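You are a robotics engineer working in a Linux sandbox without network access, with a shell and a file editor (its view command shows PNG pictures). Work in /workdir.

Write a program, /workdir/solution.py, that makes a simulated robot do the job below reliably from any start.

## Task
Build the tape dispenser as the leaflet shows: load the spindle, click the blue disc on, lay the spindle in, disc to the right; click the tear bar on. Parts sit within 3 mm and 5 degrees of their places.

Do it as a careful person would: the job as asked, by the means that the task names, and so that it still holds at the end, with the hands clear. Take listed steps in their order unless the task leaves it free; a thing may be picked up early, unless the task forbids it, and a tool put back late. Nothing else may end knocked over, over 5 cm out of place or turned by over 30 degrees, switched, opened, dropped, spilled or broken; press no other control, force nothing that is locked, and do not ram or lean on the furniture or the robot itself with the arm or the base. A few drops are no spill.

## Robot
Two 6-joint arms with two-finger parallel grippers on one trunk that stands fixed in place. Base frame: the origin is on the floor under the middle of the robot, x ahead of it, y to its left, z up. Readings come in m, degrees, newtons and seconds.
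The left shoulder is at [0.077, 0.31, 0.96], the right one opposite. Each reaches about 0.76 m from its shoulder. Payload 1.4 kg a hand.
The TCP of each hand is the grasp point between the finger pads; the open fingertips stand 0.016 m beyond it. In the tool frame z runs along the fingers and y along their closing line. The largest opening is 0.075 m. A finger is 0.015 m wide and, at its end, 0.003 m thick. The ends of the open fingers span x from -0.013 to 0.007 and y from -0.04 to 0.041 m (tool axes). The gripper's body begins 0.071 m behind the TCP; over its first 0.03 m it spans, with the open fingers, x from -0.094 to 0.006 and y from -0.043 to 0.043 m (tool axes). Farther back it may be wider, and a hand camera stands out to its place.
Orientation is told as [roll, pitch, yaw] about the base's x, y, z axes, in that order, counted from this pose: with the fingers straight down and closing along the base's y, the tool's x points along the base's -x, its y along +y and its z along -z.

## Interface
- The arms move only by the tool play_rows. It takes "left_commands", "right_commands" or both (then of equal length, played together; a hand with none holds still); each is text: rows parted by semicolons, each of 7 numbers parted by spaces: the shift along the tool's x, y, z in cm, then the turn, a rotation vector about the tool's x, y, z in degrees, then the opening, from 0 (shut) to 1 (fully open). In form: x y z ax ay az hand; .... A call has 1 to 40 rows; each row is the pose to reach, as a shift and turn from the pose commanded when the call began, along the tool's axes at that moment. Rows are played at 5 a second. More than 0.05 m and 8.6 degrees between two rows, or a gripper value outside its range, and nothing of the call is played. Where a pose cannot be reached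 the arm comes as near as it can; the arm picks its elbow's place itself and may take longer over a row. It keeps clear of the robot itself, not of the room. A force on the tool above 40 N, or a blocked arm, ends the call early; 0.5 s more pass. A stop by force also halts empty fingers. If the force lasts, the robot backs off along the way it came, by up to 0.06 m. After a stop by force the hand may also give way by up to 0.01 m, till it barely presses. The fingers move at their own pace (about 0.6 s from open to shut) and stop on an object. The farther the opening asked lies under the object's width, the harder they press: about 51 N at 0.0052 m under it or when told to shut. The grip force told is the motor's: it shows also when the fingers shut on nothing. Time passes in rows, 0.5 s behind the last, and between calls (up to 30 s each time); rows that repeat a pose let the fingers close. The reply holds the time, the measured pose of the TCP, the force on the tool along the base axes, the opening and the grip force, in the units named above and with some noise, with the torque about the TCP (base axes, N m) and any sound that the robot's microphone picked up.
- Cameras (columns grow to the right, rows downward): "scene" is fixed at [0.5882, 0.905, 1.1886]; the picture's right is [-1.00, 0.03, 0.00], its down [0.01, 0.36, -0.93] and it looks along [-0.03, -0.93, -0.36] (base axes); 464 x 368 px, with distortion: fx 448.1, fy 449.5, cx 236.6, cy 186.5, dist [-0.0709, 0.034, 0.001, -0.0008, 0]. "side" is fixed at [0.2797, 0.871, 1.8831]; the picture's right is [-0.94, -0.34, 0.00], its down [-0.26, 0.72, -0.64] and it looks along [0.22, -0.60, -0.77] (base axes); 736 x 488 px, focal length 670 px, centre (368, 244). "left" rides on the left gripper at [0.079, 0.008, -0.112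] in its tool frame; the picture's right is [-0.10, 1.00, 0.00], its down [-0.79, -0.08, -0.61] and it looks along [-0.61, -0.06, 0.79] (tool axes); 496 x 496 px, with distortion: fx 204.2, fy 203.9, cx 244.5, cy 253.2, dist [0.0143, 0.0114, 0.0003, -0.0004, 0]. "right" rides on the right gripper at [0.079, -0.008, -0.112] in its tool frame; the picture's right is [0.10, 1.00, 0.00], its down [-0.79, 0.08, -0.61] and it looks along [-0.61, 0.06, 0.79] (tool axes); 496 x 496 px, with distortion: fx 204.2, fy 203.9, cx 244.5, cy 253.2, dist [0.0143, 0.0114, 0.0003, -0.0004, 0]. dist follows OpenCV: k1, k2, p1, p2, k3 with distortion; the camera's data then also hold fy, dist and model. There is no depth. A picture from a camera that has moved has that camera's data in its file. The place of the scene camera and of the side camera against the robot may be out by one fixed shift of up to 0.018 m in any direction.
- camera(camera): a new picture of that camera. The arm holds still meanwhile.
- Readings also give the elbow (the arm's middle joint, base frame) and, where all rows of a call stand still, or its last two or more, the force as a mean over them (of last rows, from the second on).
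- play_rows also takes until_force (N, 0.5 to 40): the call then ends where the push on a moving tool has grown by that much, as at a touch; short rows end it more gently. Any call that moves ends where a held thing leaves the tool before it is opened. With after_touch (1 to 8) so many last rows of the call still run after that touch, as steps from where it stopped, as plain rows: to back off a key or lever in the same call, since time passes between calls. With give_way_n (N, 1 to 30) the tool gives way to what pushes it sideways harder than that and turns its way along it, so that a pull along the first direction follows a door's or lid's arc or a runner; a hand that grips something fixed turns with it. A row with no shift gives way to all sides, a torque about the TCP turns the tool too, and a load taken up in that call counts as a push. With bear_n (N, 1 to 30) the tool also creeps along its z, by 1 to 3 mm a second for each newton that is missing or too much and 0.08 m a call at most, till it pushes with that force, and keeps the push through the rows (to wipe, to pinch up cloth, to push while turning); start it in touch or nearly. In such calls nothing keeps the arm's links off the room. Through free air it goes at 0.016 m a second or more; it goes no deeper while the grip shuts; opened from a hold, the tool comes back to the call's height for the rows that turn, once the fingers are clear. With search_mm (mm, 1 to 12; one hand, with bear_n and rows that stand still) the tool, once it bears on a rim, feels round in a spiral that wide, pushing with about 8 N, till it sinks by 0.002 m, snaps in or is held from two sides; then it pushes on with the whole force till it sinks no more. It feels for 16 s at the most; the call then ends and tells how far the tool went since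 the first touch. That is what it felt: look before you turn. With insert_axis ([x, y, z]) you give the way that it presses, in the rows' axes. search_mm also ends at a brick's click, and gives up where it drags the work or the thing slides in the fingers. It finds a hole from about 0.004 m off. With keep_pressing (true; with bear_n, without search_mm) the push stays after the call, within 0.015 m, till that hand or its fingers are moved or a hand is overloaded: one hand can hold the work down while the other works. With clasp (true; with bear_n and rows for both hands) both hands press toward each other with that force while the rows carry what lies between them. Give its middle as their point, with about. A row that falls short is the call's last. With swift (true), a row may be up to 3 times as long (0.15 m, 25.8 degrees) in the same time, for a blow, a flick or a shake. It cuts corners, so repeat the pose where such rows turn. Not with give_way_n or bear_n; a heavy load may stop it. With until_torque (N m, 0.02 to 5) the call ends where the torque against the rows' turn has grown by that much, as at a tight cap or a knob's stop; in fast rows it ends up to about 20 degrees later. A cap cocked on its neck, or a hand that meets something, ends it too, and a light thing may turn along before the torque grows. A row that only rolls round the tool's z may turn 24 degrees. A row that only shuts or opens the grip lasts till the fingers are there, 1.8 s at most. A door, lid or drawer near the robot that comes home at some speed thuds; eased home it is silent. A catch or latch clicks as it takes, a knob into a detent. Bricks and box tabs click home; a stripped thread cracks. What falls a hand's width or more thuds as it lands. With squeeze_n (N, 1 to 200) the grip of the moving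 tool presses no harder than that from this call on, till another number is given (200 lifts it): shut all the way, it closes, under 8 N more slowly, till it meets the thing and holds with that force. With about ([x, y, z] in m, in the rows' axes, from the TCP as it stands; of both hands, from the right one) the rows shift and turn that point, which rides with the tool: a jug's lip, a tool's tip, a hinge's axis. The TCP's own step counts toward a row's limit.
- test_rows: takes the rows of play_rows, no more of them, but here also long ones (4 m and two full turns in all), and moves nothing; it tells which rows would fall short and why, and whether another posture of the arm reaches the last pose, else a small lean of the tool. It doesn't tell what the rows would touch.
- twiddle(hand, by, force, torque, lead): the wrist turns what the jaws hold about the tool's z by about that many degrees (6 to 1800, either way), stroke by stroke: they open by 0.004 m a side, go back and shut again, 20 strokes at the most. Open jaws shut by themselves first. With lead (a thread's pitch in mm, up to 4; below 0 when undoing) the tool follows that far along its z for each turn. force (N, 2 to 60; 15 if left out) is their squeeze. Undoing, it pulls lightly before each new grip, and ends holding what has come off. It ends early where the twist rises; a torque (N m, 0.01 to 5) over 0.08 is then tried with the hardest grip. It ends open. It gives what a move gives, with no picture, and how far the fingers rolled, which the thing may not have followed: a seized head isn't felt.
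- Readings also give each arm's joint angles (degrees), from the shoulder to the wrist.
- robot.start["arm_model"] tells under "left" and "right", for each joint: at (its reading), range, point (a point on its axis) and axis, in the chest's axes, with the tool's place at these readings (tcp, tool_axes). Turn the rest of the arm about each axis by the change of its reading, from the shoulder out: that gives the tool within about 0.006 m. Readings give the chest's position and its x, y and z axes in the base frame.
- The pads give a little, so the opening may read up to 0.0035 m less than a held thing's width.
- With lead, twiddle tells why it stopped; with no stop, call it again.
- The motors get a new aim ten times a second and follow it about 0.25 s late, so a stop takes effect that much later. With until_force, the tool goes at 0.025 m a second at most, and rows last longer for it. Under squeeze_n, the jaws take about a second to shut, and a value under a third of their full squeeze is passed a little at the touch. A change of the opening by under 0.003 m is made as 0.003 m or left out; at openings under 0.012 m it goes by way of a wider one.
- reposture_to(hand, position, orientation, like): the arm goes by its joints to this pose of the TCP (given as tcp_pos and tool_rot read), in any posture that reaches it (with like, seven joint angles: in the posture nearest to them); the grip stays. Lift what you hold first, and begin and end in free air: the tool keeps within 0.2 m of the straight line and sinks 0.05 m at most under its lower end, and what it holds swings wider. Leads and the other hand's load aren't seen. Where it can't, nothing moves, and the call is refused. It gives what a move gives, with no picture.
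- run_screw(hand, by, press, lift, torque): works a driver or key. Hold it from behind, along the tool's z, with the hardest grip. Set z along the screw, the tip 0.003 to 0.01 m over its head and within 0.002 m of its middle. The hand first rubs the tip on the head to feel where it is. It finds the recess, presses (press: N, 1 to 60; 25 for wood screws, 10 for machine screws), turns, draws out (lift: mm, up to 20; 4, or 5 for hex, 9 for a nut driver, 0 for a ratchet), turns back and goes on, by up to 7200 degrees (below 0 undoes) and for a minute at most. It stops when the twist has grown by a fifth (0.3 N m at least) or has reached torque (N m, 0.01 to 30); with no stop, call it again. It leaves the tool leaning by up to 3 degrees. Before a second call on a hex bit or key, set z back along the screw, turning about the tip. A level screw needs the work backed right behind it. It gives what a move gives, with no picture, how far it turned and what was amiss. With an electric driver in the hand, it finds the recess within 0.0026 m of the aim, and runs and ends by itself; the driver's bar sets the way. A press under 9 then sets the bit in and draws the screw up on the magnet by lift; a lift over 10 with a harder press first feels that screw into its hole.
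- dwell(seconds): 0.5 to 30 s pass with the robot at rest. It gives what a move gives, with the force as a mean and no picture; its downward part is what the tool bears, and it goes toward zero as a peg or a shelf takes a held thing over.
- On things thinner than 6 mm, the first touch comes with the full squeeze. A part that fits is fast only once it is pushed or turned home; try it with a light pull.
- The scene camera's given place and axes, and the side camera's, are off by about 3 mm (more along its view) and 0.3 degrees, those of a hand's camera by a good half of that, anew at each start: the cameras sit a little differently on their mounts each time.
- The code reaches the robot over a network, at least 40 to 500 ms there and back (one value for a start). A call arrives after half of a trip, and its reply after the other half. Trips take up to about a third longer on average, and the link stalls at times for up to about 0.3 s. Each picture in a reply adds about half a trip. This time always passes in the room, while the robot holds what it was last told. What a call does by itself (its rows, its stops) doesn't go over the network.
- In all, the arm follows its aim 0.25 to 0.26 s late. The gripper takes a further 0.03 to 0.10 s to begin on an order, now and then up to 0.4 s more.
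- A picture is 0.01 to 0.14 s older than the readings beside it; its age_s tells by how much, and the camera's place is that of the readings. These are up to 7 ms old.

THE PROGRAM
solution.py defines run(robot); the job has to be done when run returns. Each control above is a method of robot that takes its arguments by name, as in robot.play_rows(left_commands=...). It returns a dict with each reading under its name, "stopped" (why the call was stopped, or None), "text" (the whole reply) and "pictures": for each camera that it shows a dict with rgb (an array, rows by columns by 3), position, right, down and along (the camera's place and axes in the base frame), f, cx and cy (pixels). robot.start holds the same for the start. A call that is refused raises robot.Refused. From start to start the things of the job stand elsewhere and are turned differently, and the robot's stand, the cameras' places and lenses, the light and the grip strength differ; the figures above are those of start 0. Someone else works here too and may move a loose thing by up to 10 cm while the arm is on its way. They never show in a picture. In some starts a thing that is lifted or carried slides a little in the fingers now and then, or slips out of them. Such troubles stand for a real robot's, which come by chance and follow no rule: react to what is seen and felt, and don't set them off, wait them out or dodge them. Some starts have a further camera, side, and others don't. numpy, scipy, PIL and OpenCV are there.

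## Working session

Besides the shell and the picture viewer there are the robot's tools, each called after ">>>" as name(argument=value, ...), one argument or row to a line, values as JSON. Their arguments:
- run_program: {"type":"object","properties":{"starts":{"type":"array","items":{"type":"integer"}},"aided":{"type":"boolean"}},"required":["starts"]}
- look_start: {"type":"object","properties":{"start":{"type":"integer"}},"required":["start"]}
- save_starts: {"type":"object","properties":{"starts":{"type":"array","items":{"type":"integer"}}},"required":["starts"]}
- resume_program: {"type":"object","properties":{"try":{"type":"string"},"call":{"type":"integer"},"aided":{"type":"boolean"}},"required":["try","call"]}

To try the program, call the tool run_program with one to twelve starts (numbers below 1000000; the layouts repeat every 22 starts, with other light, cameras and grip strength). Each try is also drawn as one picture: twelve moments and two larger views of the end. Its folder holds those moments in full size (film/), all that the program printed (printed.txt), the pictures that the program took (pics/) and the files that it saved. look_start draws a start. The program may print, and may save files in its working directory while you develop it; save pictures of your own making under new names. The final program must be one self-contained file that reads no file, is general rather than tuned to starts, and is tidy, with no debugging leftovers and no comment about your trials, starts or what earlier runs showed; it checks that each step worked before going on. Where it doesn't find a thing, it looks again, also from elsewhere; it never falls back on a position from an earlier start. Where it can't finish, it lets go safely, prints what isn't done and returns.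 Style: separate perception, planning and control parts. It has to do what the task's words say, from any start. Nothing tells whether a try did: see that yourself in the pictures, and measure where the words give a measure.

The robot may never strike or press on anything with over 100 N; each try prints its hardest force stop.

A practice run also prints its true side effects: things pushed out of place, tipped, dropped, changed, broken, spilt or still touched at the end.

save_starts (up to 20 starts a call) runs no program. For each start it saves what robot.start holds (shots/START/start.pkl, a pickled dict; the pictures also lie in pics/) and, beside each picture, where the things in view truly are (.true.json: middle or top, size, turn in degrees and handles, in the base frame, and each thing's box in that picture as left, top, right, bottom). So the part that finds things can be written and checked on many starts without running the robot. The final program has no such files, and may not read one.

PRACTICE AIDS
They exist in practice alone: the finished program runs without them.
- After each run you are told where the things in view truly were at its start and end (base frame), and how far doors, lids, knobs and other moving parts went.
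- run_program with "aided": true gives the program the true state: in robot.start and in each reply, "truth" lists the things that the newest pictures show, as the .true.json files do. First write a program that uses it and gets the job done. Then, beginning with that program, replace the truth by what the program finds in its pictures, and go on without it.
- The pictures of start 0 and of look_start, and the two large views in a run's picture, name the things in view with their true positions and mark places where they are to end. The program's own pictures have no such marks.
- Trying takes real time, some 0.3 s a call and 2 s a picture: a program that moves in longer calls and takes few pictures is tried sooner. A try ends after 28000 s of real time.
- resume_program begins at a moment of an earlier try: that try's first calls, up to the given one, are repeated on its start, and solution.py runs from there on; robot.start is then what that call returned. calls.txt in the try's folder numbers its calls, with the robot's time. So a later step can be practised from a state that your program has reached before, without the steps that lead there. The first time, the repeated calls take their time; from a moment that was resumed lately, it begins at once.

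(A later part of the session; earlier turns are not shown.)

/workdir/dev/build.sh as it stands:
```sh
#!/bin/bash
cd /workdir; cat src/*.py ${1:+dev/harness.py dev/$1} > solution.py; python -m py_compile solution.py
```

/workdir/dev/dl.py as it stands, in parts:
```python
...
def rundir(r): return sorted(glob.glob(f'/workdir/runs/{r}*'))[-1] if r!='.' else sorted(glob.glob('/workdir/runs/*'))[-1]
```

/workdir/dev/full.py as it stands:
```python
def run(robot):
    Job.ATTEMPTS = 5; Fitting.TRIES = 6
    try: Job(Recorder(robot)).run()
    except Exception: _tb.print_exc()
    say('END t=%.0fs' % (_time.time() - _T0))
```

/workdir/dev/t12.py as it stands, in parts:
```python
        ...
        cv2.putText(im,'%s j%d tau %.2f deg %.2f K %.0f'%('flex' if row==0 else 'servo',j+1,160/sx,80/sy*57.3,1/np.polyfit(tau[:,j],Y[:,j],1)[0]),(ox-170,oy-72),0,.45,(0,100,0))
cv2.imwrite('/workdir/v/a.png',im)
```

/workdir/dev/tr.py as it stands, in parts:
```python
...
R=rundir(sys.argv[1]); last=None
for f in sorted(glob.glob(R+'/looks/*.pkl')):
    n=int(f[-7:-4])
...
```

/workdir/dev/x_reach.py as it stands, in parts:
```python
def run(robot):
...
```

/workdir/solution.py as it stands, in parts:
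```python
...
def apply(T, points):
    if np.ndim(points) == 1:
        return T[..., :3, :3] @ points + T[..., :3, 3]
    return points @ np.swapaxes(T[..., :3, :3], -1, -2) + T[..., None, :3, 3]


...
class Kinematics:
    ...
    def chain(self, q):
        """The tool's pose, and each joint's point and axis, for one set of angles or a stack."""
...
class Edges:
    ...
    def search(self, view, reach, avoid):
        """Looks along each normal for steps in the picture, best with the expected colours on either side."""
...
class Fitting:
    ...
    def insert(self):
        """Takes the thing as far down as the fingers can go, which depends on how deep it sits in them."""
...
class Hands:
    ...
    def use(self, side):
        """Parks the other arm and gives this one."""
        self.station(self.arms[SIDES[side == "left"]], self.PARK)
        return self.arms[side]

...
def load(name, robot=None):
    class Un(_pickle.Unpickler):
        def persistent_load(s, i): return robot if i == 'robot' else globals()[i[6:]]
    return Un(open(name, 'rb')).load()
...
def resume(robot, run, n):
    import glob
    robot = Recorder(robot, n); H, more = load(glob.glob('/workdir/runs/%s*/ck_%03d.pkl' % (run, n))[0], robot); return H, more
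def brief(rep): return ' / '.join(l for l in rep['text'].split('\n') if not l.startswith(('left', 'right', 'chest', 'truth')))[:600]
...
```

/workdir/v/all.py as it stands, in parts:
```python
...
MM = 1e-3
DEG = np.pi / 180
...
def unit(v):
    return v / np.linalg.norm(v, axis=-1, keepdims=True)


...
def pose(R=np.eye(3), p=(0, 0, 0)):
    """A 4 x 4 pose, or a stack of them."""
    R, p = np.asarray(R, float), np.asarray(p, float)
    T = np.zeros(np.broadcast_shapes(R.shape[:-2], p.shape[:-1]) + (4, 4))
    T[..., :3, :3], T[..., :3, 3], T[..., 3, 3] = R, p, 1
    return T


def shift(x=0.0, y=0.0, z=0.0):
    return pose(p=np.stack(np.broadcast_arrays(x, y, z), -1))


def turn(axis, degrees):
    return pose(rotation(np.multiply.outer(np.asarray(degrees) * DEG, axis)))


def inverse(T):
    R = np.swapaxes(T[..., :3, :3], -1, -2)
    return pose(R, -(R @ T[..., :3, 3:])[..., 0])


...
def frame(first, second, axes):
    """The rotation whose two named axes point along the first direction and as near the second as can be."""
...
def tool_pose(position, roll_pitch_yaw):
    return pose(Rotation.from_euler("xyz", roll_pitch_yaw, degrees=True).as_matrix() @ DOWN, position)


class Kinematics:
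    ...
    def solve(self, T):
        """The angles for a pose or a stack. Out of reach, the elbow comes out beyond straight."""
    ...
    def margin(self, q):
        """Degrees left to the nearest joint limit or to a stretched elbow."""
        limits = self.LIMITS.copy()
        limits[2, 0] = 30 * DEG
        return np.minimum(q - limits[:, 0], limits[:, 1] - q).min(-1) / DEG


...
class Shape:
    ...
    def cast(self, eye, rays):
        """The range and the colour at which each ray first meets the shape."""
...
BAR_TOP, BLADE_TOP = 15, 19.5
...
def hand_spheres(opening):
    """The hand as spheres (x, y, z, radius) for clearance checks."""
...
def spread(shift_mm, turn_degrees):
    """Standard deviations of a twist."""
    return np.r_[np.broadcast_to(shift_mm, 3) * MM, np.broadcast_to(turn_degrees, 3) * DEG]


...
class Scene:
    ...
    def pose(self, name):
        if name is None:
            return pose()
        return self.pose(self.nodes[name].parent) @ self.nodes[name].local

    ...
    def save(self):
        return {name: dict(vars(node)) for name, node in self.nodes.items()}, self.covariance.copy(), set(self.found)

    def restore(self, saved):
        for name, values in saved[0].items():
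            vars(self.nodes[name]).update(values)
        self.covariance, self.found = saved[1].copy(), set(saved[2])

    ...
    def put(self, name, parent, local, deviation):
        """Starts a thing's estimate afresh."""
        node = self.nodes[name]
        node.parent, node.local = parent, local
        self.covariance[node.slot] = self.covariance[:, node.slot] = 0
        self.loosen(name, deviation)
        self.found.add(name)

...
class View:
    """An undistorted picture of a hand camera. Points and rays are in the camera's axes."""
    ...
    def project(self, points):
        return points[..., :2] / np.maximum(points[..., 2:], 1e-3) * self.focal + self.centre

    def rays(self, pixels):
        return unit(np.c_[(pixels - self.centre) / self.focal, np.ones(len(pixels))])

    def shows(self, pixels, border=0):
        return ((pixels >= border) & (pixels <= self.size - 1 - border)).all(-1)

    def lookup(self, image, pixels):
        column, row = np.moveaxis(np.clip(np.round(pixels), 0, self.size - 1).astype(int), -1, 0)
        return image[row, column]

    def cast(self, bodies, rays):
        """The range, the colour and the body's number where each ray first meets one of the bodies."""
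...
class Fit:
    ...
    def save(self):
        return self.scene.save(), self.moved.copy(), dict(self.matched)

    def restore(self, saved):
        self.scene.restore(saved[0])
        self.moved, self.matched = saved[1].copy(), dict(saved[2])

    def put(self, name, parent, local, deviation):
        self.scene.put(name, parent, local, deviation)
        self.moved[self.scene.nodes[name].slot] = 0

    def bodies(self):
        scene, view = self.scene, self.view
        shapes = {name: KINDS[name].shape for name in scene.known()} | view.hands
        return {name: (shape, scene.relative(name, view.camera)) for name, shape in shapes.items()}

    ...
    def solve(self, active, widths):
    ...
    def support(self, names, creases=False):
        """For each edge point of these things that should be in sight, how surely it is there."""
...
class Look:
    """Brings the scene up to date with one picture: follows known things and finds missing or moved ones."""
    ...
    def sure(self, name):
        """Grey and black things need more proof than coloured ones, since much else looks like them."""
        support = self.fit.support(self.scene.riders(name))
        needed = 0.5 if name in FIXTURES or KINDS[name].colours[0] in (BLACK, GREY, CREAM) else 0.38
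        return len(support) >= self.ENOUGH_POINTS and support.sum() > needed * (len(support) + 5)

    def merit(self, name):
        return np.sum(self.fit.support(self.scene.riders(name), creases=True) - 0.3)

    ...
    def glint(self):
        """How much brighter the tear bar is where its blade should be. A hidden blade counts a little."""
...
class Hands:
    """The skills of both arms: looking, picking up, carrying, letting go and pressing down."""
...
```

```bash
cd /workdir; export OMP_NUM_THREADS=1 OPENBLAS_NUM_THREADS=1; cat > /tmp/q.py <<'E'
import sys; sys.path.insert(0,'/workdir'); 
import os; os.chdir('/tmp')
from solution import *
import solution as S, pickle, re
from scipy.optimize import differential_evolution as de
H,more=S.load('/workdir/runs/027_start26/ck_317.pkl'); k=H.arms['left'].kinematics
out=pickle.load(open('/workdir/runs/028_start0/reach.pkl','rb'))+pickle.load(open('/workdir/runs/029_start0/reach.pkl','rb'))
np.set_printoptions(precision=0)
bad=[o for o in out if re.search(r'row 1[345]: the arm would meet',o[3])]; ok=[o for o in out if 'every' in o[3]]
print(len(bad),len(ok))
Q=np.array([o[0] for o in bad+ok]); y=np.r_[np.ones(len(bad)),np.zeros(len(ok))]
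T,p,_=k.chain(Q)
P=np.stack([p[:,3],p[:,4],apply(T,np.array([-.044,0,-.11])),apply(T,np.array([-.044,0,-.06])),T[:,:3,3],apply(T,np.array([.079,0,-.112])),apply(T,np.array([0,0,-.112]))],1)*1000
def dist(P,fx,tz,bz): return np.hypot(np.maximum(P[...,0]-fx,0),np.maximum(np.maximum(P[...,2]-tz,bz-P[...,2]),0))
def f(v):
    m=(dist(P,*v[:3])-v[3:]).min(1); return np.sum(np.where(y>0,np.clip(m/5+1,0,4),np.clip(1-m/5,0,4)))
r=de(f,[(100,200),(860,960),(600,900)]+[(0,120)]*7,seed=0,maxiter=250,tol=1e-4); print(r.x,r.fun)
m=(dist(P,*r.x[:3])-r.x[3:]).min(1); print('bad',np.sort(m[y>0])[-15:],'ok',np.sort(m[y==0])[:15])
import matplotlib; matplotlib.use('Agg'); import matplotlib.pyplot as plt
fig,ax=plt.subplots(2,2,figsize=(11,8))
for a,j in zip(ax.ravel(),(1,2,3,5)):
    a.plot(P[y==0,j,1],P[y==0,j,0],'.',ms=2); a.plot(P[y>0,j,1],P[y>0,j,0],'r.',ms=4); a.set_title(j); a.set_ylim(120,340)
plt.tight_layout(); plt.savefig('/workdir/v/a.png',dpi=80)
E
python /tmp/q.py
```

```text
149 1498
[179. 860. 795.  30.  36.  24.  54.  15.   5.  34.] 161.04703121790556
bad [ 4.  5.  5.  5.  5.  5.  5.  6.  6.  7.  7.  7. 10. 11. 50.] ok [-42. -18. -14. -13. -12. -11. -10.  -9.  -9.  -8.  -7.  -7.  -6.  -5.  -5.]Traceback (most recent call last):
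  File "/tmp/q.py", line 19, in <module>
    import matplotlib; matplotlib.use('Agg'); import matplotlib.pyplot as plt
    ^^^^^^^^^^^^^^^^^
ModuleNotFoundError: No module named 'matplotlib'
```

View /workdir/v/a.png

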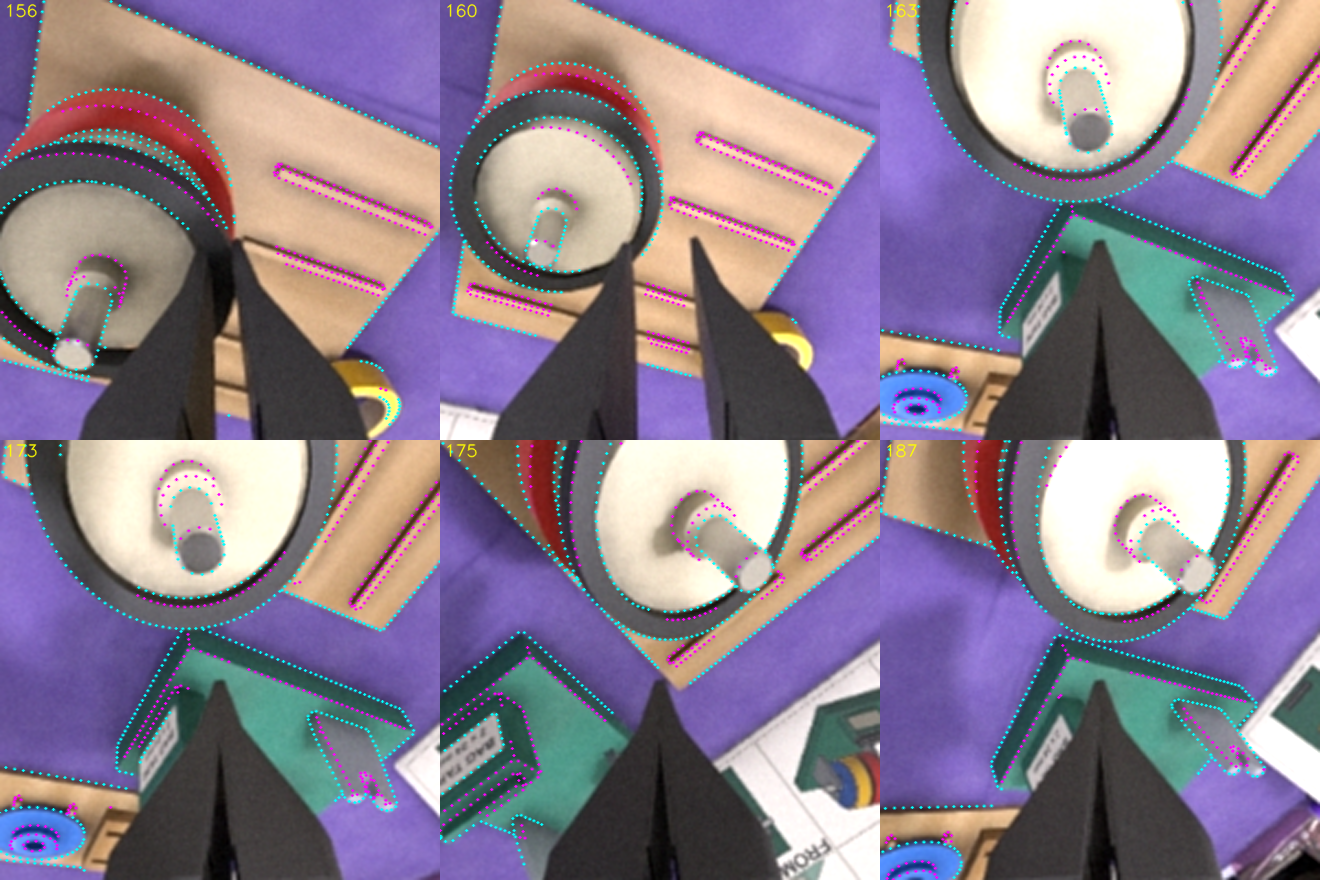

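```bash
cd /workdir; export OMP_NUM_THREADS=1 OPENBLAS_NUM_THREADS=1; python - <<'E'
s=open('/tmp/q.py').read(); s=s[:s.index('P=np.stack')]+'''
B=np.r_[hand_spheres(0)[-8:],[[0,0,0,0.02]],[[-0.044,0,-0.06,0.03]]]
P=apply(T,B[:,:3])*1000; r=B[:,3]*1000
P=np.concatenate([P,p[:,3:4]*1000],1); r=np.r_[r,40]
for fx in (170,180,190,200,210):
  for tz in (900,915,925,940):
    m=(np.maximum(P[...,0]-fx,P[...,2]-tz)-r).min(1); e=(np.hypot(np.maximum(P[...,0]-fx,0),np.maximum(P[...,2]-tz,0))-r).min(1)
    print(fx,tz,'box missed',(m[y>0]>0).sum(),'lost',(m[y==0]<0).sum(),' round missed',(e[y>0]>0).sum(),'lost',(e[y==0]<0).sum())
m=(np.maximum(P[...,0]-190,P[...,2]-915)-r); 
for i in np.flatnonzero((y>0)&(m.min(1)>0)): print(Q[i]/DEG,m[i],p[i,2:5].ravel()*1000,bad[i][3][28:110])
q=np.array([-74.3,66.6,39.5,73.6,6.9,96.2])*DEG; T,p,_=k.chain(q); print(apply(T,B[:,:3])*1000,r)
'''
open('/tmp/q.py','w').write(s)
E
python /tmp/q.py
```

```text
149 1498
170 900 box missed 56 lost 171  round missed 67 lost 150
170 915 box missed 45 lost 225  round missed 53 lost 197
170 925 box missed 44 lost 246  round missed 48 lost 224
170 940 box missed 39 lost 317  round missed 42 lost 296
180 900 box missed 27 lost 253  round missed 31 lost 224
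180 915 box missed 23 lost 321  round missed 24 lost 295
180 925 box missed 22 lost 353  round missed 23 lost 319
180 940 box missed 19 lost 429  round missed 21 lost 405
190 900 box missed 6 lost 347  round missed 10 lost 318
190 915 box missed 5 lost 416  round missed 7 lost 394
190 925 box missed 5 lost 461  round missed 7 lost 435
190 940 box missed 5 lost 539  round missed 6 lost 509
200 900 box missed 1 lost 469  round missed 2 lost 437
200 915 box missed 1 lost 546  round missed 1 lost 520
200 925 box missed 1 lost 590  round missed 1 lost 564
200 940 box missed 1 lost 665  round missed 1 lost 641
210 900 box missed 1 lost 597  round missed 1 lost 568
210 915 box missed 0 lost 678  round missed 0 lost 642
210 925 box missed 0 lost 726  round missed 0 lost 697
210 940 box missed 0 lost 794  round missed 0 lost 766
[ 18. -11. 146.  38. -18. -14.] [ 19.  11.  29.  40.  64.  26.  35.  32.  35.  49. 136.] [  30.  290. 1219.  237.  358. 1091.  246.  361. 1017.] row 15 (row 15: the arm would meet the robot's body; short by 0.004 m and 0.0 degr
[-42.   7. 146.  18.  -5.  81.] [70. 85.  5.  4.  7. 88. 68. 49. 55. 17. 79.] [  97.  266. 1222.  221.  153. 1034.  230.  145.  961.] row 15 (row 15: the arm would meet the robot's body; short by 0.014 m and 0.0 degr
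[-66.  43.  86.  45.  -0.  64.] [ 74.  88.   8.   7.  14. 102.  79.  57.  59.  18.  86.] [ 141.  115. 1152.  231.  -92. 1041.  234.  -99.  967.] row 15 (row 15: the arm would meet the robot's body; short by 0.009 m and 0.0 degr
[-61.  37. 106.  47.  -1.  54.] [59. 75.  4.  6.  8. 71. 57. 41. 31.  7. 60.] [ 146.  145. 1172.  242.  -27. 1015.  236.  -17.  942.] row 15 (row 15: the arm would meet the robot's body; short by 0.036 m and 0.0 degr
[-66.  52.  77.  54.  -6.  57.] [65. 80.  8. 11. 14. 89. 71. 51. 35.  9. 58.] [ 152.   91. 1122.  244. -118. 1013.  242. -114.  939.] row 15 (row 15: the arm would meet the robot's body; short by 0.037 m and 0.0 degr
[[ 252. -204.  898.]
 [ 255. -222.  897.]
 [ 205. -194.  930.]
 [ 202. -195.  954.]
 [ 199. -196.  980.]
 [ 330. -173.  950.]
 [ 291. -180.  950.]
 [ 257. -185.  941.]
 [ 262. -184.  821.]
 [ 212. -193.  875.]] [13. 13. 38. 38. 38. 26. 24. 24. 20. 30. 40.]
```

```bash
cd /workdir; export OMP_NUM_THREADS=1 OPENBLAS_NUM_THREADS=1; python - <<'E'
s=open('/tmp/q.py').read(); s=s[:s.index('B=np.r_')]+'''
def m_of(v):
    B=np.array([[v[2],0,v[3]],[v[5],0,v[6]],[v[8],0,v[9]]])/1000; P=apply(T,B)*1000
    return (np.hypot(np.maximum(P[...,0]-v[0],0),np.maximum(P[...,2]-v[1],0))-v[[4,7,10]]).min(1)
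def f(v):
    m=m_of(v); return np.sum(np.where(y>0,4*np.clip(m/4+1,0,4),np.clip(1-m/4,0,4)))
r=de(f,[(150,150.1),(893,893.1)]+[(-100,100),(-200,30),(0,110)]*3,seed=0,maxiter=400,tol=1e-4); print(r.x,r.fun)
m=m_of(r.x); print('bad',np.sort(m[y>0])[-15:],'ok',np.sort(m[y==0])[:15],(m[y==0]<0).sum(),(m[y==0]<10).sum())
q=np.array([[-74.3,66.6,39.5,73.6,6.9,96.2]])*DEG; T,p,_=k.chain(q); print(m_of(r.x))
'''
open('/tmp/q.py','w').write(s)
E
python /tmp/q.py
```

```text
149 1498
[ 150.  893.  -17.  -77.   79.   95. -149.    4.  -62. -115.   75.] 473.0479374981039
bad [ 1.  1.  1.  1.  2.  3.  4.  6. 11. 12. 15. 15. 21. 25. 27.] ok [-35. -32. -26. -25. -24. -22. -21. -21. -20. -19. -19. -18. -18. -18. -17.] 95 214
[-24.]
```

```bash
cd /workdir; export OMP_NUM_THREADS=1 OPENBLAS_NUM_THREADS=1; python - <<'E'
s=open('/tmp/q.py').read(); s=s[:s.index('def m_of')]+'''
for c in ((-20,-75),(-35,-85),(-44,-70),(-30,-60),(-30,-100)):
  P=apply(T,np.array([c[0],0,c[1]])/1000)*1000
  for tz in (860,893):
    d=np.hypot(np.maximum(P[:,0]-150,0),np.maximum(P[:,2]-tz,0))
    print(c,tz,[(r,int((d[y>0]>r).sum()),int((d[y==0]<r).sum())) for r in (85,95,105,115)])
'''
open('/tmp/q.py','w').write(s)
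E
python /tmp/q.py; cat dev/p1.py | head -50
```

```text
149 1498
(-20, -75) 860 [(85, 70, 28), (95, 38, 84), (105, 18, 181), (115, 15, 338)]
(-20, -75) 893 [(85, 42, 109), (95, 29, 213), (105, 17, 334), (115, 14, 468)]
(-35, -85) 860 [(85, 74, 18), (95, 51, 56), (105, 33, 138), (115, 19, 258)]
(-35, -85) 893 [(85, 48, 80), (95, 26, 167), (105, 19, 286), (115, 17, 416)]
(-44, -70) 860 [(85, 66, 29), (95, 38, 94), (105, 29, 189), (115, 18, 300)]
(-44, -70) 893 [(85, 46, 99), (95, 27, 188), (105, 23, 301), (115, 17, 434)]
(-30, -60) 860 [(85, 49, 37), (95, 26, 112), (105, 19, 236), (115, 17, 365)]
(-30, -60) 893 [(85, 36, 115), (95, 25, 227), (105, 19, 340), (115, 16, 472)]
(-30, -100) 860 [(85, 92, 17), (95, 64, 34), (105, 41, 97), (115, 29, 199)]
(-30, -100) 893 [(85, 60, 55), (95, 33, 131), (105, 19, 248), (115, 16, 398)]
from dl import *
import dl, __main__
def load(i):
    class Un(pickle.Unpickler):
        def find_class(s,m,n): return getattr(dl,n) if m in('dl','__main__') else super().find_class(m,n)
    return Un(open(f'/workdir/v/scene{i}.pkl','rb')).load()
def pitch(g): return np.arccos(np.clip(-g.tool[2,2],-1,1))/DEG
if __name__=='__main__':
  for i in map(int,sys.argv[1:]):
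    sc=load(i); P=Planner(sc); out='%2d'%i; t=time.time()
    def move(name,fam,seat,spare=()):
        global out
        S=SEATS[seat]; G=GRIPS[fam or name]; out+='|%s '%seat[:2]
        for k in range(4):
            p,s=P.transfer(name,G,S,P.pickings(name,G),spare)
            out+='%s%.0f%s:%.1f '%(p.side[0],pitch(p.grip),'W'*(p.grip.width>0.05),p.cost) if p.side else 'NONE '
            if s is S: break
            sc.put(name,s.parent,s.local,spread(1,1)); out+='>(%.2f %.2f t%.0f) '%(*s.local[:2,3],angle_between(s.local[:3,2],Z))
        sc.put(name,S.parent,S.local,spread(1,1))
    out+=' %d%d spots %d '%(entered(sc,'spindle',SEATS['socket']),seated(sc,'spindle',SEATS['socket']),len(P.resting_places('tear bar'))/24)
    sc.put('spindle','roll board',SEATS['socket'].local,spread(1,1))
    move('first plate',0,'left slot',[SEATS['right slot']]); move('second plate',0,'right slot')
    for n,s in (('red roll',)*2,('spacer',)*2,('yellow roll',)*2,('disc','boss')): sc.put(n,SEATS[s].parent,SEATS[s].local,spread(1,1))
    if P.walled_in('tear bar',SEATS['ridge'],'spindle',SEATS['notches']): move('tear bar',0,'ridge'); move('spindle','reel','notches')
    else: move('spindle','reel','notches'); move('tear bar',0,'ridge')
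    print(out,'%.0fs'%(time.time()-t),flush=True)
```

```bash
cd /workdir; sed -n '/STEP boss #0/,/STEP notches/p' runs/027_start28/dev.txt | cut -c1-130 | sed 's/  */ /g' | grep -v ' look ' | sed -n '2,50p'
```

```text
PLAN disc right cost 3.6 pitch 40 w 42 
189 seen off [ 1.6 -2.3 62.7] rot [-0.6 0.3 -0.3] F [-5. -7. -2.3]
192 seen off [-1.1 -0.7 40.6] rot [-0.3 0.3 -0. ] F [-0.3 -0.8 -2.1]
194 seen off [-0.4 0. 41.4] rot [-0.1 0.1 -0. ] F [ 1.5 2.5 -1.1]
195 go 35.4 off [ 0.4 1. 36.1] rot [ 0.2 -0.2 -0. ] F [-0.2 0.3 1. ]
196 go 30.1 off [ 0.5 1.1 31.7] rot [ 0.3 -0.2 -0. ] F [0.4 1.1 1.3]
197 go 25.7 off [ 0.6 1.3 28. ] rot [ 0.3 -0.2 -0. ] F [0. 0.3 1.7]
198 go 22.0 off [-0.1 0.4 20.7] rot [ 0.1 -0.1 0. ] F [2.5 3.9 0.5]
199 go 14.7 off [ 1.7 1.9 18. ] rot [ 0.5 -0.3 -0. ] F [-0.3 0.1 1.7]
200 go 12.0 off [ 1.1 1.3 12.8] rot [ 0.4 -0.3 -0. ] F [2.7 3.8 2.2]
201 go 6.8 off [ 2. 2.9 13.2] rot [ 0.9 -0.7 0. ] F [0.4 0.4 5.2]
202 seen off [ 1.5 1.1 12. ] rot [ 1.4 -1. 0.3] F [0.4 0.4 5.2]
203 go 15.0 off [ 0.3 0.2 15.9] rot [ 0.2 -0.1 0.1] F [-3.1 -3.9 -0.1]
205 seen off [ 0.2 1.1 16.6] rot [-0. -0.1 0.2] F [-3.7 -5.4 -0.9]
208 seen off [ 0.7 -2.3 13.5] rot [-0.3 0.2 -0.1] F [-2.4 -2.8 -0.7]
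211 seen off [ 1.2 0.1 14.3] rot [-0.1 -0.1 -0. ] F [ 0.8 0.2 -1.4]
212 go 8.3 off [-0.4 1.3 9.3] rot [ 0.1 -0.1 0. ] F [-1.1 -1.8 -0.1]
213 go 4.5 off [-0.5 1.2 5.9] rot [ 0.2 -0.2 -0. ] F [0.5 0.9 1.4]
214 seen off [-0.1 0.9 6.3] rot [ 0. -0. -0.] F [0.5 0.9 1.4]
215 go 1.9 off [-0.5 0.7 1.2] rot [ 0.2 -0.1 -0. ] F [1.4 1.8 1.2]
216 seen off [-0.2 0.6 1.2] rot [ 0.4 -0.4 0. ] F [1.4 1.8 1.2]
217 move r at [418.4 162.8 877.1] miss [ 1. -0. -0.7 0.3 -0.2 -0.1] F [-3.9 -4.7 9.6] w 40.7
218 move r at [417.2 161.5 876.7] miss [ 2.1 1.3 -0.2 0.5 -0.4 -0.1] F [ 0.2 0. 17. ] w 40.7
219 move r at [415.9 159.8 874.1] miss [ 3.5 3.1 2.4 1.1 -0.9 -0.1] F [-2.8 -3. 21. ] w 40.7
 ! 220 {'heard': 'snap'}
220 move r at [414.9 158.7 869.8] miss [ 4.5 4.2 6.7 1.6 -1.3 -0.2] F [-1.8 -0.8 22.7] w 40.7
INSPECT disc off [ 0. 0.2 -0.1 0.3 -0. -0. ] sd [0.6 0.2 0.4 0.3 0.3 1. ]
CHECKPOINT 224 STEP notches #0 t=639s
```

```bash
cd /workdir; sed -n '/STEP ridge #0/,/STEP ridge #4/p' runs/027_start28/dev.txt | cut -c1-150 | sed 's/  */ /g' | sed -n '2,60p'; cat dev/show.py | head -30
```

```text
PLAN tear bar right cost 14.9 pitch 70 w 70 via table [304.9 78.4 9. ]
257 look r 1.4s tear bar 70/0.77 true-est [-3.2 -8.6 1.4] low 750 tilt 90/88
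259 look r 1.2s tear bar 84/0.74 true-est [-3.4 -8.5 1.8] low 750 tilt 90/90
266 look r 1.5s tear bar 61/0.71 true-est [-3.7 -8.5 2.6] low 750 tilt 90/92
268 look r 1.2s tear bar 61/0.81 true-est [-4. -8.1 2.3] low 799 tilt 90/92
270 look r 1.3s tear bar 61/0.79 true-est [ 0.2 -10. 2.3] low 801 tilt 87/90
270 seen off [-0.4 1.1 51.1] rot [ 0.2 -0.2 0.4] F [-2.7 -4.5 -0.1]
272 look r 1.1s tear bar 61/0.79 true-est [ 0.3 -9.7 2.2] low 780 tilt 88/91
272 seen off [ 1.5 1.8 29.3] rot [ 0.6 -0.5 0.2] F [-0.2 0.3 1.5]
273 go 23.3 off [-0.9 -1.3 23.5] rot [ 0.1 0.1 -0.6] F [-3. -4.1 0.8]
274 go 17.5 off [-0.1 1. 18.5] rot [ 0.5 -0.3 0. ] F [-0.5 -1.3 1.8]
275 go 12.5 off [ 0.7 1.1 12.8] rot [ 0.6 -0.4 0.2] F [-1.7 -1.8 1.5]
276 go 6.8 off [-0.7 -0.5 7.1] rot [ 0. 0.1 -0.3] F [-2.8 -4.1 1.1]
277 look r 1.2s tear bar 61/0.66 true-est [ 1.1 -9. 2.2] low 758 tilt 87/89
277 seen off [-0.2 -1. 7.1] rot [-0.4 0.4 -0.4] F [-2.8 -4.1 1.1]
278 go 1.1 off [0.3 1.8 2.1] rot [ 0.3 -0.3 -0.1] F [-0.3 -1.9 1.9]
279 go -1.5 off [-0.2 1.2 -0.4] rot [ 0.3 -0.1 0.1] F [-1.1 -0.4 3. ]
280 look r 1.1s tear bar 61/0.74 true-est [ 0.4 -10.2 2. ] low 750 tilt 87/90
280 seen off [ 0.4 1.2 -0.7] rot [ 0. -0.1 0.2] F [-1.1 -0.4 3. ]
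284 look r 1.1s tear bar 70/0.81 true-est [ 1.7 -7.9 0.3] low 750 tilt 90/89
INSPECT not snapped tear bar table off [ -8.4 -14. 0.9 -154.7 89.6 -0.5] sd [1.3 1.3 1.4 1.7 1. 2.1]
CHECKPOINT 284 STEP ridge #1 t=867s
PLAN tear bar left cost 7.0 pitch 70 w 70 
289 look l 1.0s tear bar 47/0.69 true-est [ 0.7 -8.9 1.2] low 750 tilt 90/90
SETBACK the tear bar has moved
CHECKPOINT 291 STEP ridge #2 t=886s
PLAN tear bar left cost 6.5 pitch 60 w 70 
294 look l 1.0s tear bar 70/0.59 true-est [ 1.1 -9.7 1.8] low 750 tilt 90/2
SETBACK the tear bar has moved
CHECKPOINT 296 STEP ridge #3 t=901s
PLAN tear bar right cost 1.7 pitch 20 w 18 
301 look r 1.1s tear bar 70/0.70 true-est [-0.3 -9.3 2.9] low 750 tilt 90/89
SETBACK the tear bar has moved
CHECKPOINT 303 STEP ridge #4 t=920s
# show.py RUN half scale cols n1 n2 ...   (n with r = raw, n@name = centred on thing)
from dl import *
R=rundir(sys.argv[1]); half=int(sys.argv[2]); s=float(sys.argv[3]); cols=int(sys.argv[4]); ims=[]
for a in sys.argv[5:]:
    a,_,at=a.partition('@'); raw=a.endswith('r'); n=int(a.rstrip('r'))
    before,p,side,wanted,sc,tr=load(f'{R}/looks/{n:03d}.pkl'); v=View(p,side,sc); fit=Fit(sc,v)
    if at:
        at,*loc=at.split(','); nm=[k for k in KINDS if at in k][0]; c=v.project(apply(sc.relative(nm,v.camera),np.array(loc,float)*MM if loc else KINDS[nm].shape.middle))
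    else: c=v.project(apply(sc.relative(side,v.camera),np.array([0,0,0.04])))
    x,y=np.clip(c-half,0,496-2*half).astype(int); box=(x,y,x+2*half,y+2*half)
    ims.append(label(np.clip(crop(v.rgb,box,s)*1.2,0,255).astype('u1'),a) if raw else overlay(fit,box,s,a,1.2))
save('a',grid(ims,cols))
```

```bash
cd /workdir/dev; export OMP_NUM_THREADS=1 OPENBLAS_NUM_THREADS=1; ./build.sh full.py; ls ../runs/027_start28/looks | tr '\n' ' ' | tail -c 200; python show.py 027_start28 55 2.4 4 257r@tear 284r@tear 289r@tear 294r@tear 301r@tear 307r@tear 289@tear 294@tear
```

```text
254.pkl 257.pkl 259.pkl 266.pkl 268.pkl 270.pkl 272.pkl 277.pkl 280.pkl 284.pkl 289.pkl 294.pkl 301.pkl 308.pkl 310.pkl 315.pkl 317.pkl 320.pkl 322.pkl 324.pkl 327.pkl 331.pkl 338.pkl 340.pkl 343.pkl Traceback (most recent call last):
  File "/workdir/dev/show.py", line 6, in <module>
    before,p,side,wanted,sc,tr=load(f'{R}/looks/{n:03d}.pkl'); v=View(p,side,sc); fit=Fit(sc,v)
                               ~~~~^^^^^^^^^^^^^^^^^^^^^^^^^^
  File "/workdir/dev/dl.py", line 36, in load
    return Un(io.BytesIO(f) if isinstance(f,bytes) else open(f,'rb')).load()
                                                        ~~~~^^^^^^^^
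FileNotFoundError: [Errno 2] No such file or directory: '/workdir/runs/027_start28/looks/307.pkl'
```

View /workdir/v/a.png

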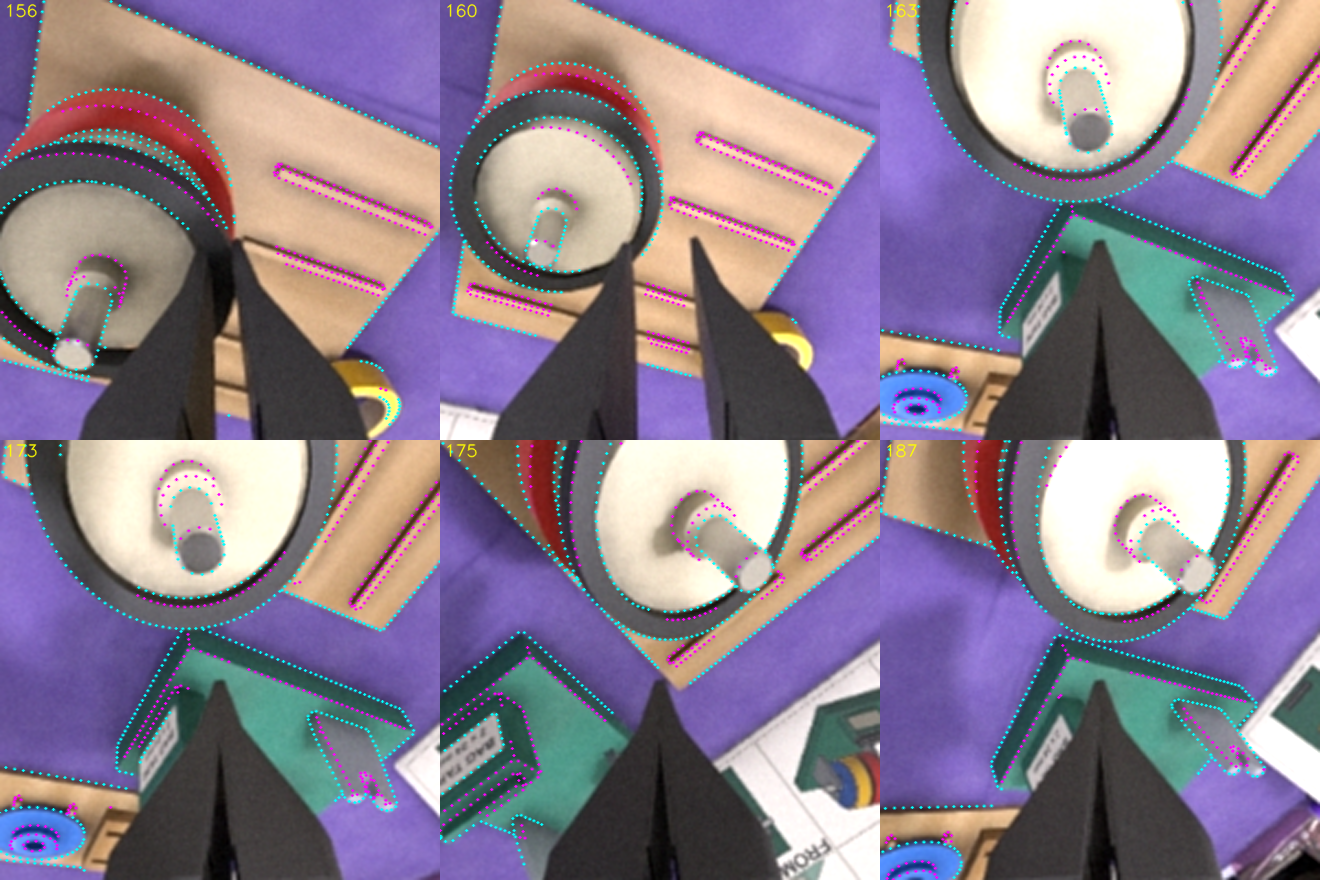

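```bash
cd /workdir/dev; export OMP_NUM_THREADS=1 OPENBLAS_NUM_THREADS=1; rm ../v/a.png; python show.py 027_start28 55 2.2 4 257r@tear 284r@tear 289r@tear 294r@tear 301r@tear 308r@tear 289@tear 294@tear && echo ok
```

```text
ok
```

View /workdir/v/a.png

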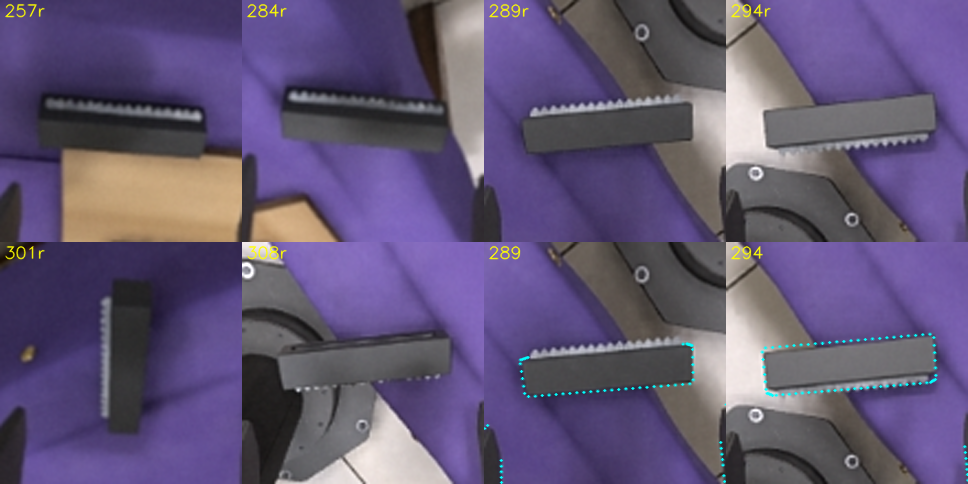

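```bash
cd /workdir/dev; export OMP_NUM_THREADS=1 OPENBLAS_NUM_THREADS=1; rm ../v/a.png; python show.py 027_start28 248 0.66 3 284r 289r 308r && cat > /tmp/q.py <<'E'
from dl import *
for n in (257,284,289,294,301,308):
    before,p,side,wanted,sc,tr=load('/workdir/runs/027_start28/looks/%03d.pkl'%n); T=sc.pose('tear bar')
    t=[t for t in (tr['things'] if isinstance(tr,dict) else tr) if t['name']=='tear bar'][0]
    print(n,T[:3,3]*1000,'blade',T[:3,2],t['centre'],t['yaw'],'cam',sc.pose(side+' camera')[:3,3]*1000)
g=sc.bare.reshape(-1,53)
for row,y in zip(g[::3],sc.cells.reshape(-1,53,3)[::3,0,1]): print('%5.2f'%y,''.join('.#'[int(b)] for b in row[:30]))
E
cp /tmp/q.py q.py; python q.py
```

```text
257 [ 342.67 -260.06  757.42] blade [-1.   -0.05  0.03] [0.332, -0.269, 0.759] 92.0 cam [ 207.26 -275.03  911.51]
284 [296.5   64.41 758.55] blade [0.5  0.86 0.02] [0.302, 0.063, 0.759] 150.0 cam [241.89 -44.56 909.2 ]
289 [305.09  78.35 757.81] blade [-0.5  -0.86  0.  ] [0.302, 0.063, 0.759] 150.0 cam [284.87  62.12 955.07]
294 [300.62  72.75 749.66] blade [ 0.04 -0.01  1.  ] [0.302, 0.063, 0.759] 150.0 cam [296.11  47.8  953.37]
301 [306.03  78.83 756.  ] blade [-0.5  -0.87  0.01] [0.302, 0.063, 0.759] 150.0 cam [186.65 137.24 908.12]
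308 [304.92  79.22 757.71] blade [-0.5  -0.87 -0.  ] [0.302, 0.063, 0.759] 150.0 cam [330.72 109.99 947.26]
-0.56 ................##############
-0.53 .............#################
-0.50 .............#################
-0.47 .............#################
-0.44 ............##################
-0.41 .............#################
-0.38 ............##################
-0.35 ...........###################
-0.32 ...........###################
-0.29 ...........###################
-0.26 ...........#########..........
-0.23 ...........##########.........
-0.20 ...........##########.........
-0.17 ...........##########.........
-0.14 ...........##########.........
-0.11 ...........###################
-0.08 ...........##################.
-0.05 ..........####################
-0.02 ..........####################
 0.01 ..........####################
 0.04 ..........####################
 0.07 ..........####################
 0.10 ..........####################
 0.13 ..........############........
 0.16 ..........############........
 0.19 ..........############........
 0.22 ..........############........
 0.25 ...........###########........
 0.28 ...........###########........
 0.31 ...........###########........
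 0.34 ...........###########........
 0.37 ...........###################
 0.40 ...........###################
 0.43 ...........###################
 0.46 ............##################
 0.49 ............##################
 0.52 .............#################
 0.55 ..............................
```

View /workdir/v/a.png

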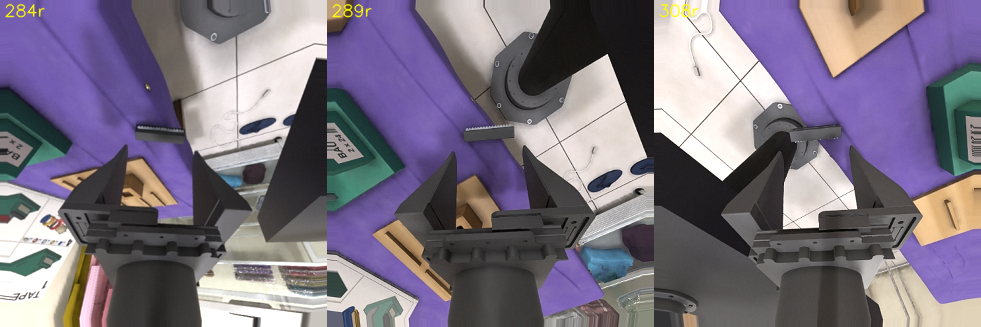

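```bash
cd /workdir/dev; export OMP_NUM_THREADS=1 OPENBLAS_NUM_THREADS=1; cat dl.py | sed -n '1,45p' | cut -c1-200; cat > t18.py <<'E'
from dl import *
def teeth(L):
    v=L.view; b=L.fit.bodies(); T=b['tear bar'][1]; y=np.linspace(-.03,.03,90)
    P=apply(T,np.c_[0*y,y,0*y+.0185]); px=v.project(P); rng,_,own=v.cast(list(b.values()),v.rays(px))
    vis=np.mean((rng>np.linalg.norm(P,axis=1)-.003)&v.shows(px))
    n=unit((px[-1]-px[0])[::-1]*(1,-1)); g=(px+np.arange(-2,2.1,1)[:,None,None]*n).astype('f4')
    I=np.log(cv2.remap(v.rgb.mean(2),g,None,cv2.INTER_CUBIC).clip(0)+6); I=(I-I.mean(1,keepdims=True))*np.hanning(90)
    per=np.arange(3,5.6,0.1); A=np.abs(I@np.exp(2j*np.pi*np.outer(y/MM,1/per)))/22
    k=np.unravel_index(A.argmax(),A.shape); return vis,A.max(),per[k[1]],np.linalg.norm(px[-1]-px[0])/60
for R in sys.argv[1:]:
  R=rundir(R); c=0
  for f in sorted(glob.glob(R+'/looks/*.pkl')):
    before,p,side,wanted,sc,tr=load(f)
    if 'tear bar' not in wanted or 'tear bar' not in sc.found or sc.nodes['tear bar'].parent!='table': continue
    L=Look(sc,p,side); fit=L.fit; name='tear bar'
    if len(fit.support([name]))<20: continue
    t=[t for t in (tr['things'] if isinstance(tr,dict) else tr) if t['name']=='tear bar']
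    if not t: continue
    t=t[0]; start,centre=fit.save(),shift(z=BAR_TOP/2*MM); now=sc.nodes[name].local@centre
    ax=now[:3,1]*np.sign(now[:3,1]@[np.cos(t['yaw']*DEG),np.sin(t['yaw']*DEG),0])
    level=pose(frame(ax,Z,(1,2)),now[:3,3]); s=''
    for T in level@turn(Y,[0,90,-90])@inverse(centre):
        fit.restore(start); fit.put(name,'table',T,spread(4,(6,2.5,6))); fit.run([name]); a=teeth(L)
        s+=' |%s m%3.0f g%5.2f v%.1f A%.3f p%.1f'%('s' if L.sure(name) else '-',L.merit(name),L.glint(),*a[:3])
    print(R[-2:],f[-7:-4],'t%2.0f %.2f'%(t['tilt'],a[3]),s)
E
python t18.py 027_start28 027_start26 027_start30
```

```text
import sys, glob, pickle, types, time
sys.path.insert(0,'/workdir')
import lib
from lib import save, grid, label, crop
exec(compile(''.join(open(f).read() for f in sorted(glob.glob('/workdir/src/*.py'))),'/workdir/v/all.py','exec'))
open('/workdir/v/all.py','w').write(''.join(open(f).read() for f in sorted(glob.glob('/workdir/src/*.py'))))
np.set_printoptions(precision=2,suppress=True,linewidth=200)
U=np.array([1000]*3+[1/DEG]*3)
def survey(i): return pickle.load(open(glob.glob(f'/workdir/runs/00[78]_start{i}/log.pkl')[0],'rb'))
def pics(L): return [list(r['pictures'].items())[0] for n,k,r in L if n=='camera']
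TN={'dispenser base':('base',.0485),'side plate board':('plate board',.012),'tape roll board':('roll board',.022),'side plate':('plate',.0465),'blue end disc':('disc',.007),'red tape roll':('red roll'
def true_poses(tr):
    out={}
    for t in tr:
        if t['name'] in TN:
            n,h=TN[t['name']]
            if n=='plate': n='second plate' if 'first plate' in out else 'first plate'
            R=turn(Z,t['yaw']+90)
            if n=='tear bar' and t['tilt']>60: R=R@turn(Y,90)
            T=pose(p=t['centre'])@R@shift(z=-h)
            if n in FIXTURES: T[2,3]=0.75
            out[n]=(T,t['tilt'])
    return out
def overlay(fit,box=None,s=1,text='',gain=1):
    v=fit.view; box=box or (0,0,*v.size); im=np.clip(crop(v.rgb,box,s)*gain,0,255).astype('u1'); B=fit.bodies()
    for e in [fit.edges(n,B,True) for n in B if n in KINDS]+([fit.finger_edges()] if fit.scene.opening[v.side]>0.074 else []):
        for p,a,b in zip((e.pixels-box[:2]+.5)*s-.5,e.behind,e.ahead):
            cv2.circle(im,tuple(np.round(p*8).astype(int)),4 if s<2 else 7,(0,255,255) if a!=b else (255,0,255),-1,cv2.LINE_AA,3)
    return label(im,text)
def set_arm(sc,side,p): sc.read_arm(side,camera_pose(p)@inverse(sc.mounts[side]))
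new_scene=Scene
import io
def load(f):
    class Un(pickle.Unpickler):
        def persistent_load(s,i): return None if i=='robot' else globals()[i[6:]]
    return Un(io.BytesIO(f) if isinstance(f,bytes) else open(f,'rb')).load()
def rundir(r): return sorted(glob.glob(f'/workdir/runs/{r}*'))[-1] if r!='.' else sorted(glob.glob('/workdir/runs/*'))[-1]
28 008 t90 0.62  |s m 19 g-0.02 v1.0 A0.006 p5.5 |s m 28 g 0.15 v0.0 A0.005 p5.5 |s m 12 g 0.24 v1.0 A0.018 p3.8
28 257 t90 1.11  |s m 44 g-0.16 v1.0 A0.015 p4.8 |s m 66 g 0.15 v0.0 A0.009 p3.4 |s m 44 g 0.19 v1.0 A0.311 p4.0
28 259 t90 1.32  |s m 35 g-0.10 v1.0 A0.013 p3.6 |s m 72 g 0.15 v0.0 A0.009 p5.5 |s m 53 g 0.30 v1.0 A0.320 p4.0
28 284 t90 1.11  |s m 47 g 0.01 v1.0 A0.007 p4.2 |s m 66 g 0.15 v0.0 A0.006 p3.5 |s m 47 g-0.02 v1.0 A0.211 p4.0
28 289 t90 1.08  |s m 17 g-0.03 v1.0 A0.011 p5.4 |- m  6 g-0.23 v1.0 A0.013 p4.4 |s m 18 g 0.49 v1.0 A0.339 p4.0
28 294 t90 1.05  |s m 22 g-0.01 v1.0 A0.007 p5.0 |- m 16 g-0.27 v1.0 A0.027 p3.7 |s m 22 g-0.01 v1.0 A0.306 p4.1
28 301 t90 0.83  |s m 30 g-0.05 v1.0 A0.008 p5.2 |s m 18 g-0.22 v1.0 A0.007 p5.3 |s m 32 g 0.64 v1.0 A0.070 p4.1
28 308 t90 1.04  |- m 11 g-0.04 v1.0 A0.007 p4.5 |- m  9 g-0.43 v1.0 A0.034 p4.2 |- m 23 g-0.19 v1.0 A0.085 p4.0
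28 310 t90 1.17  |- m 21 g-0.08 v1.0 A0.006 p3.2 |- m  9 g-0.43 v1.0 A0.034 p5.5 |- m 46 g-0.01 v0.0 A0.146 p4.1
26 008 t90 0.67  |s m 18 g-0.02 v1.0 A0.004 p5.5 |s m 12 g 0.04 v1.0 A0.085 p4.0 |s m 27 g-0.42 v0.0 A0.005 p5.5
26 308 t90 1.11  |s m 28 g-0.02 v1.0 A0.015 p5.3 |s m 38 g 0.05 v1.0 A0.194 p4.1 |s m 26 g-0.45 v1.0 A0.024 p5.5
26 310 t90 1.11  |s m 29 g-0.02 v1.0 A0.011 p4.6 |s m 36 g 0.09 v1.0 A0.211 p4.0 |s m 25 g-0.46 v1.0 A0.022 p4.0
30 008 t90 0.66  |s m 21 g 0.00 v1.0 A0.010 p5.5 |s m 11 g-0.75 v1.0 A0.028 p5.5 |s m 21 g 0.15 v0.0 A0.022 p5.5
30 225 t90 1.05  |s m 25 g-0.01 v1.0 A0.007 p5.5 |s m 32 g-0.45 v1.0 A0.019 p5.5 |s m 27 g 0.05 v1.0 A0.304 p4.0
30 227 t90 1.22  |s m 34 g-0.02 v1.0 A0.010 p4.2 |s m 23 g-0.40 v1.0 A0.023 p5.5 |s m 27 g-0.01 v1.0 A0.390 p4.0
```

```bash
cd /workdir/dev; export OMP_NUM_THREADS=1 OPENBLAS_NUM_THREADS=1; cat > q.py <<'E'
from dl import *
before,p,side,wanted,sc,tr=load('/workdir/runs/027_start28/looks/289.pkl'); v=View(p,side,sc); k=sc.kinematics['left']
strip=np.array([(x,y,.75) for x in np.arange(.25,.37,.02) for y in np.arange(-.05,.47,.02)]); work=np.array([(x,y,.76) for x in np.arange(.33,.62,.02) for y in np.arange(-.1,.4,.02)])
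res=[]
for x,y,z,pi,yaw in product((.36,.4,.44,.48),(.1,.2,.3,.4),(.98,1.0,1.03),(-20,-10,0,10,20),range(-100,101,20)):
    T=tool_pose((x,y,z),(0,pi,-yaw)); m=k.margin(k.solve(T))
    if m<8: continue
    C=T@sc.mounts['left']
    def sees(P):
        Q=apply(inverse(C),P); px=v.project(Q); return (Q[:,2]>.05)&v.shows(px,6)&~v.lookup(v.hidden,px)
    res.append(((sees(strip)&(strip[:,0]<C[0,3])).mean(),sees(work).mean(),m,C[0,3],x,y,z,pi,yaw))
res.sort(key=lambda r:-r[0]-r[1])
for r in res[:12]: print(np.array(r))
for x,y,z,pi,yaw in Hands.LOOKOUTS:
    T=tool_pose((x,y,z),(0,pi,-yaw)); C=T@sc.mounts['left']; print(sees(work).mean(),k.margin(k.solve(T)),C[0,3])
E
python q.py
```

```text
[   0.93    0.85   10.8     0.36    0.36    0.2     1.03   20.   -100.  ]
[  0.91   0.85   8.43   0.35   0.4    0.4    1.   -20.    60.  ]
[  0.92   0.82  13.12   0.35   0.4    0.4    0.98 -20.    60.  ]
[  0.93   0.8    8.11   0.42   0.4    0.3    0.98 -10.   100.  ]
[  0.9    0.82  10.5    0.39   0.44   0.4    0.98 -20.    60.  ]
[  1.     0.73  12.36   0.38   0.36   0.3    0.98   0.   100.  ]
[  0.94   0.78   9.84   0.38   0.36   0.3    0.98 -10.   100.  ]
[  0.95   0.74  10.87   0.42   0.4    0.3    0.98   0.   100.  ]
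[  0.73   0.94   8.54   0.35   0.4    0.3    1.03 -20.    60.  ]
[  0.79   0.88  13.99   0.36   0.44   0.4    1.   -20.    40.  ]
[  0.73   0.93  15.68   0.35   0.4    0.3    1.   -20.    60.  ]
[   0.8     0.86    9.82    0.4     0.4     0.2     1.03   20.   -100.  ]
1.0 11.207943060857291 0.14185922441570153
0.9413333333333334 7.906610609605564 0.303263918031821
0.8533333333333334 10.744288743601665 0.32365133405852864
0.6773333333333333 7.552615216349431 0.17190052485008023
```

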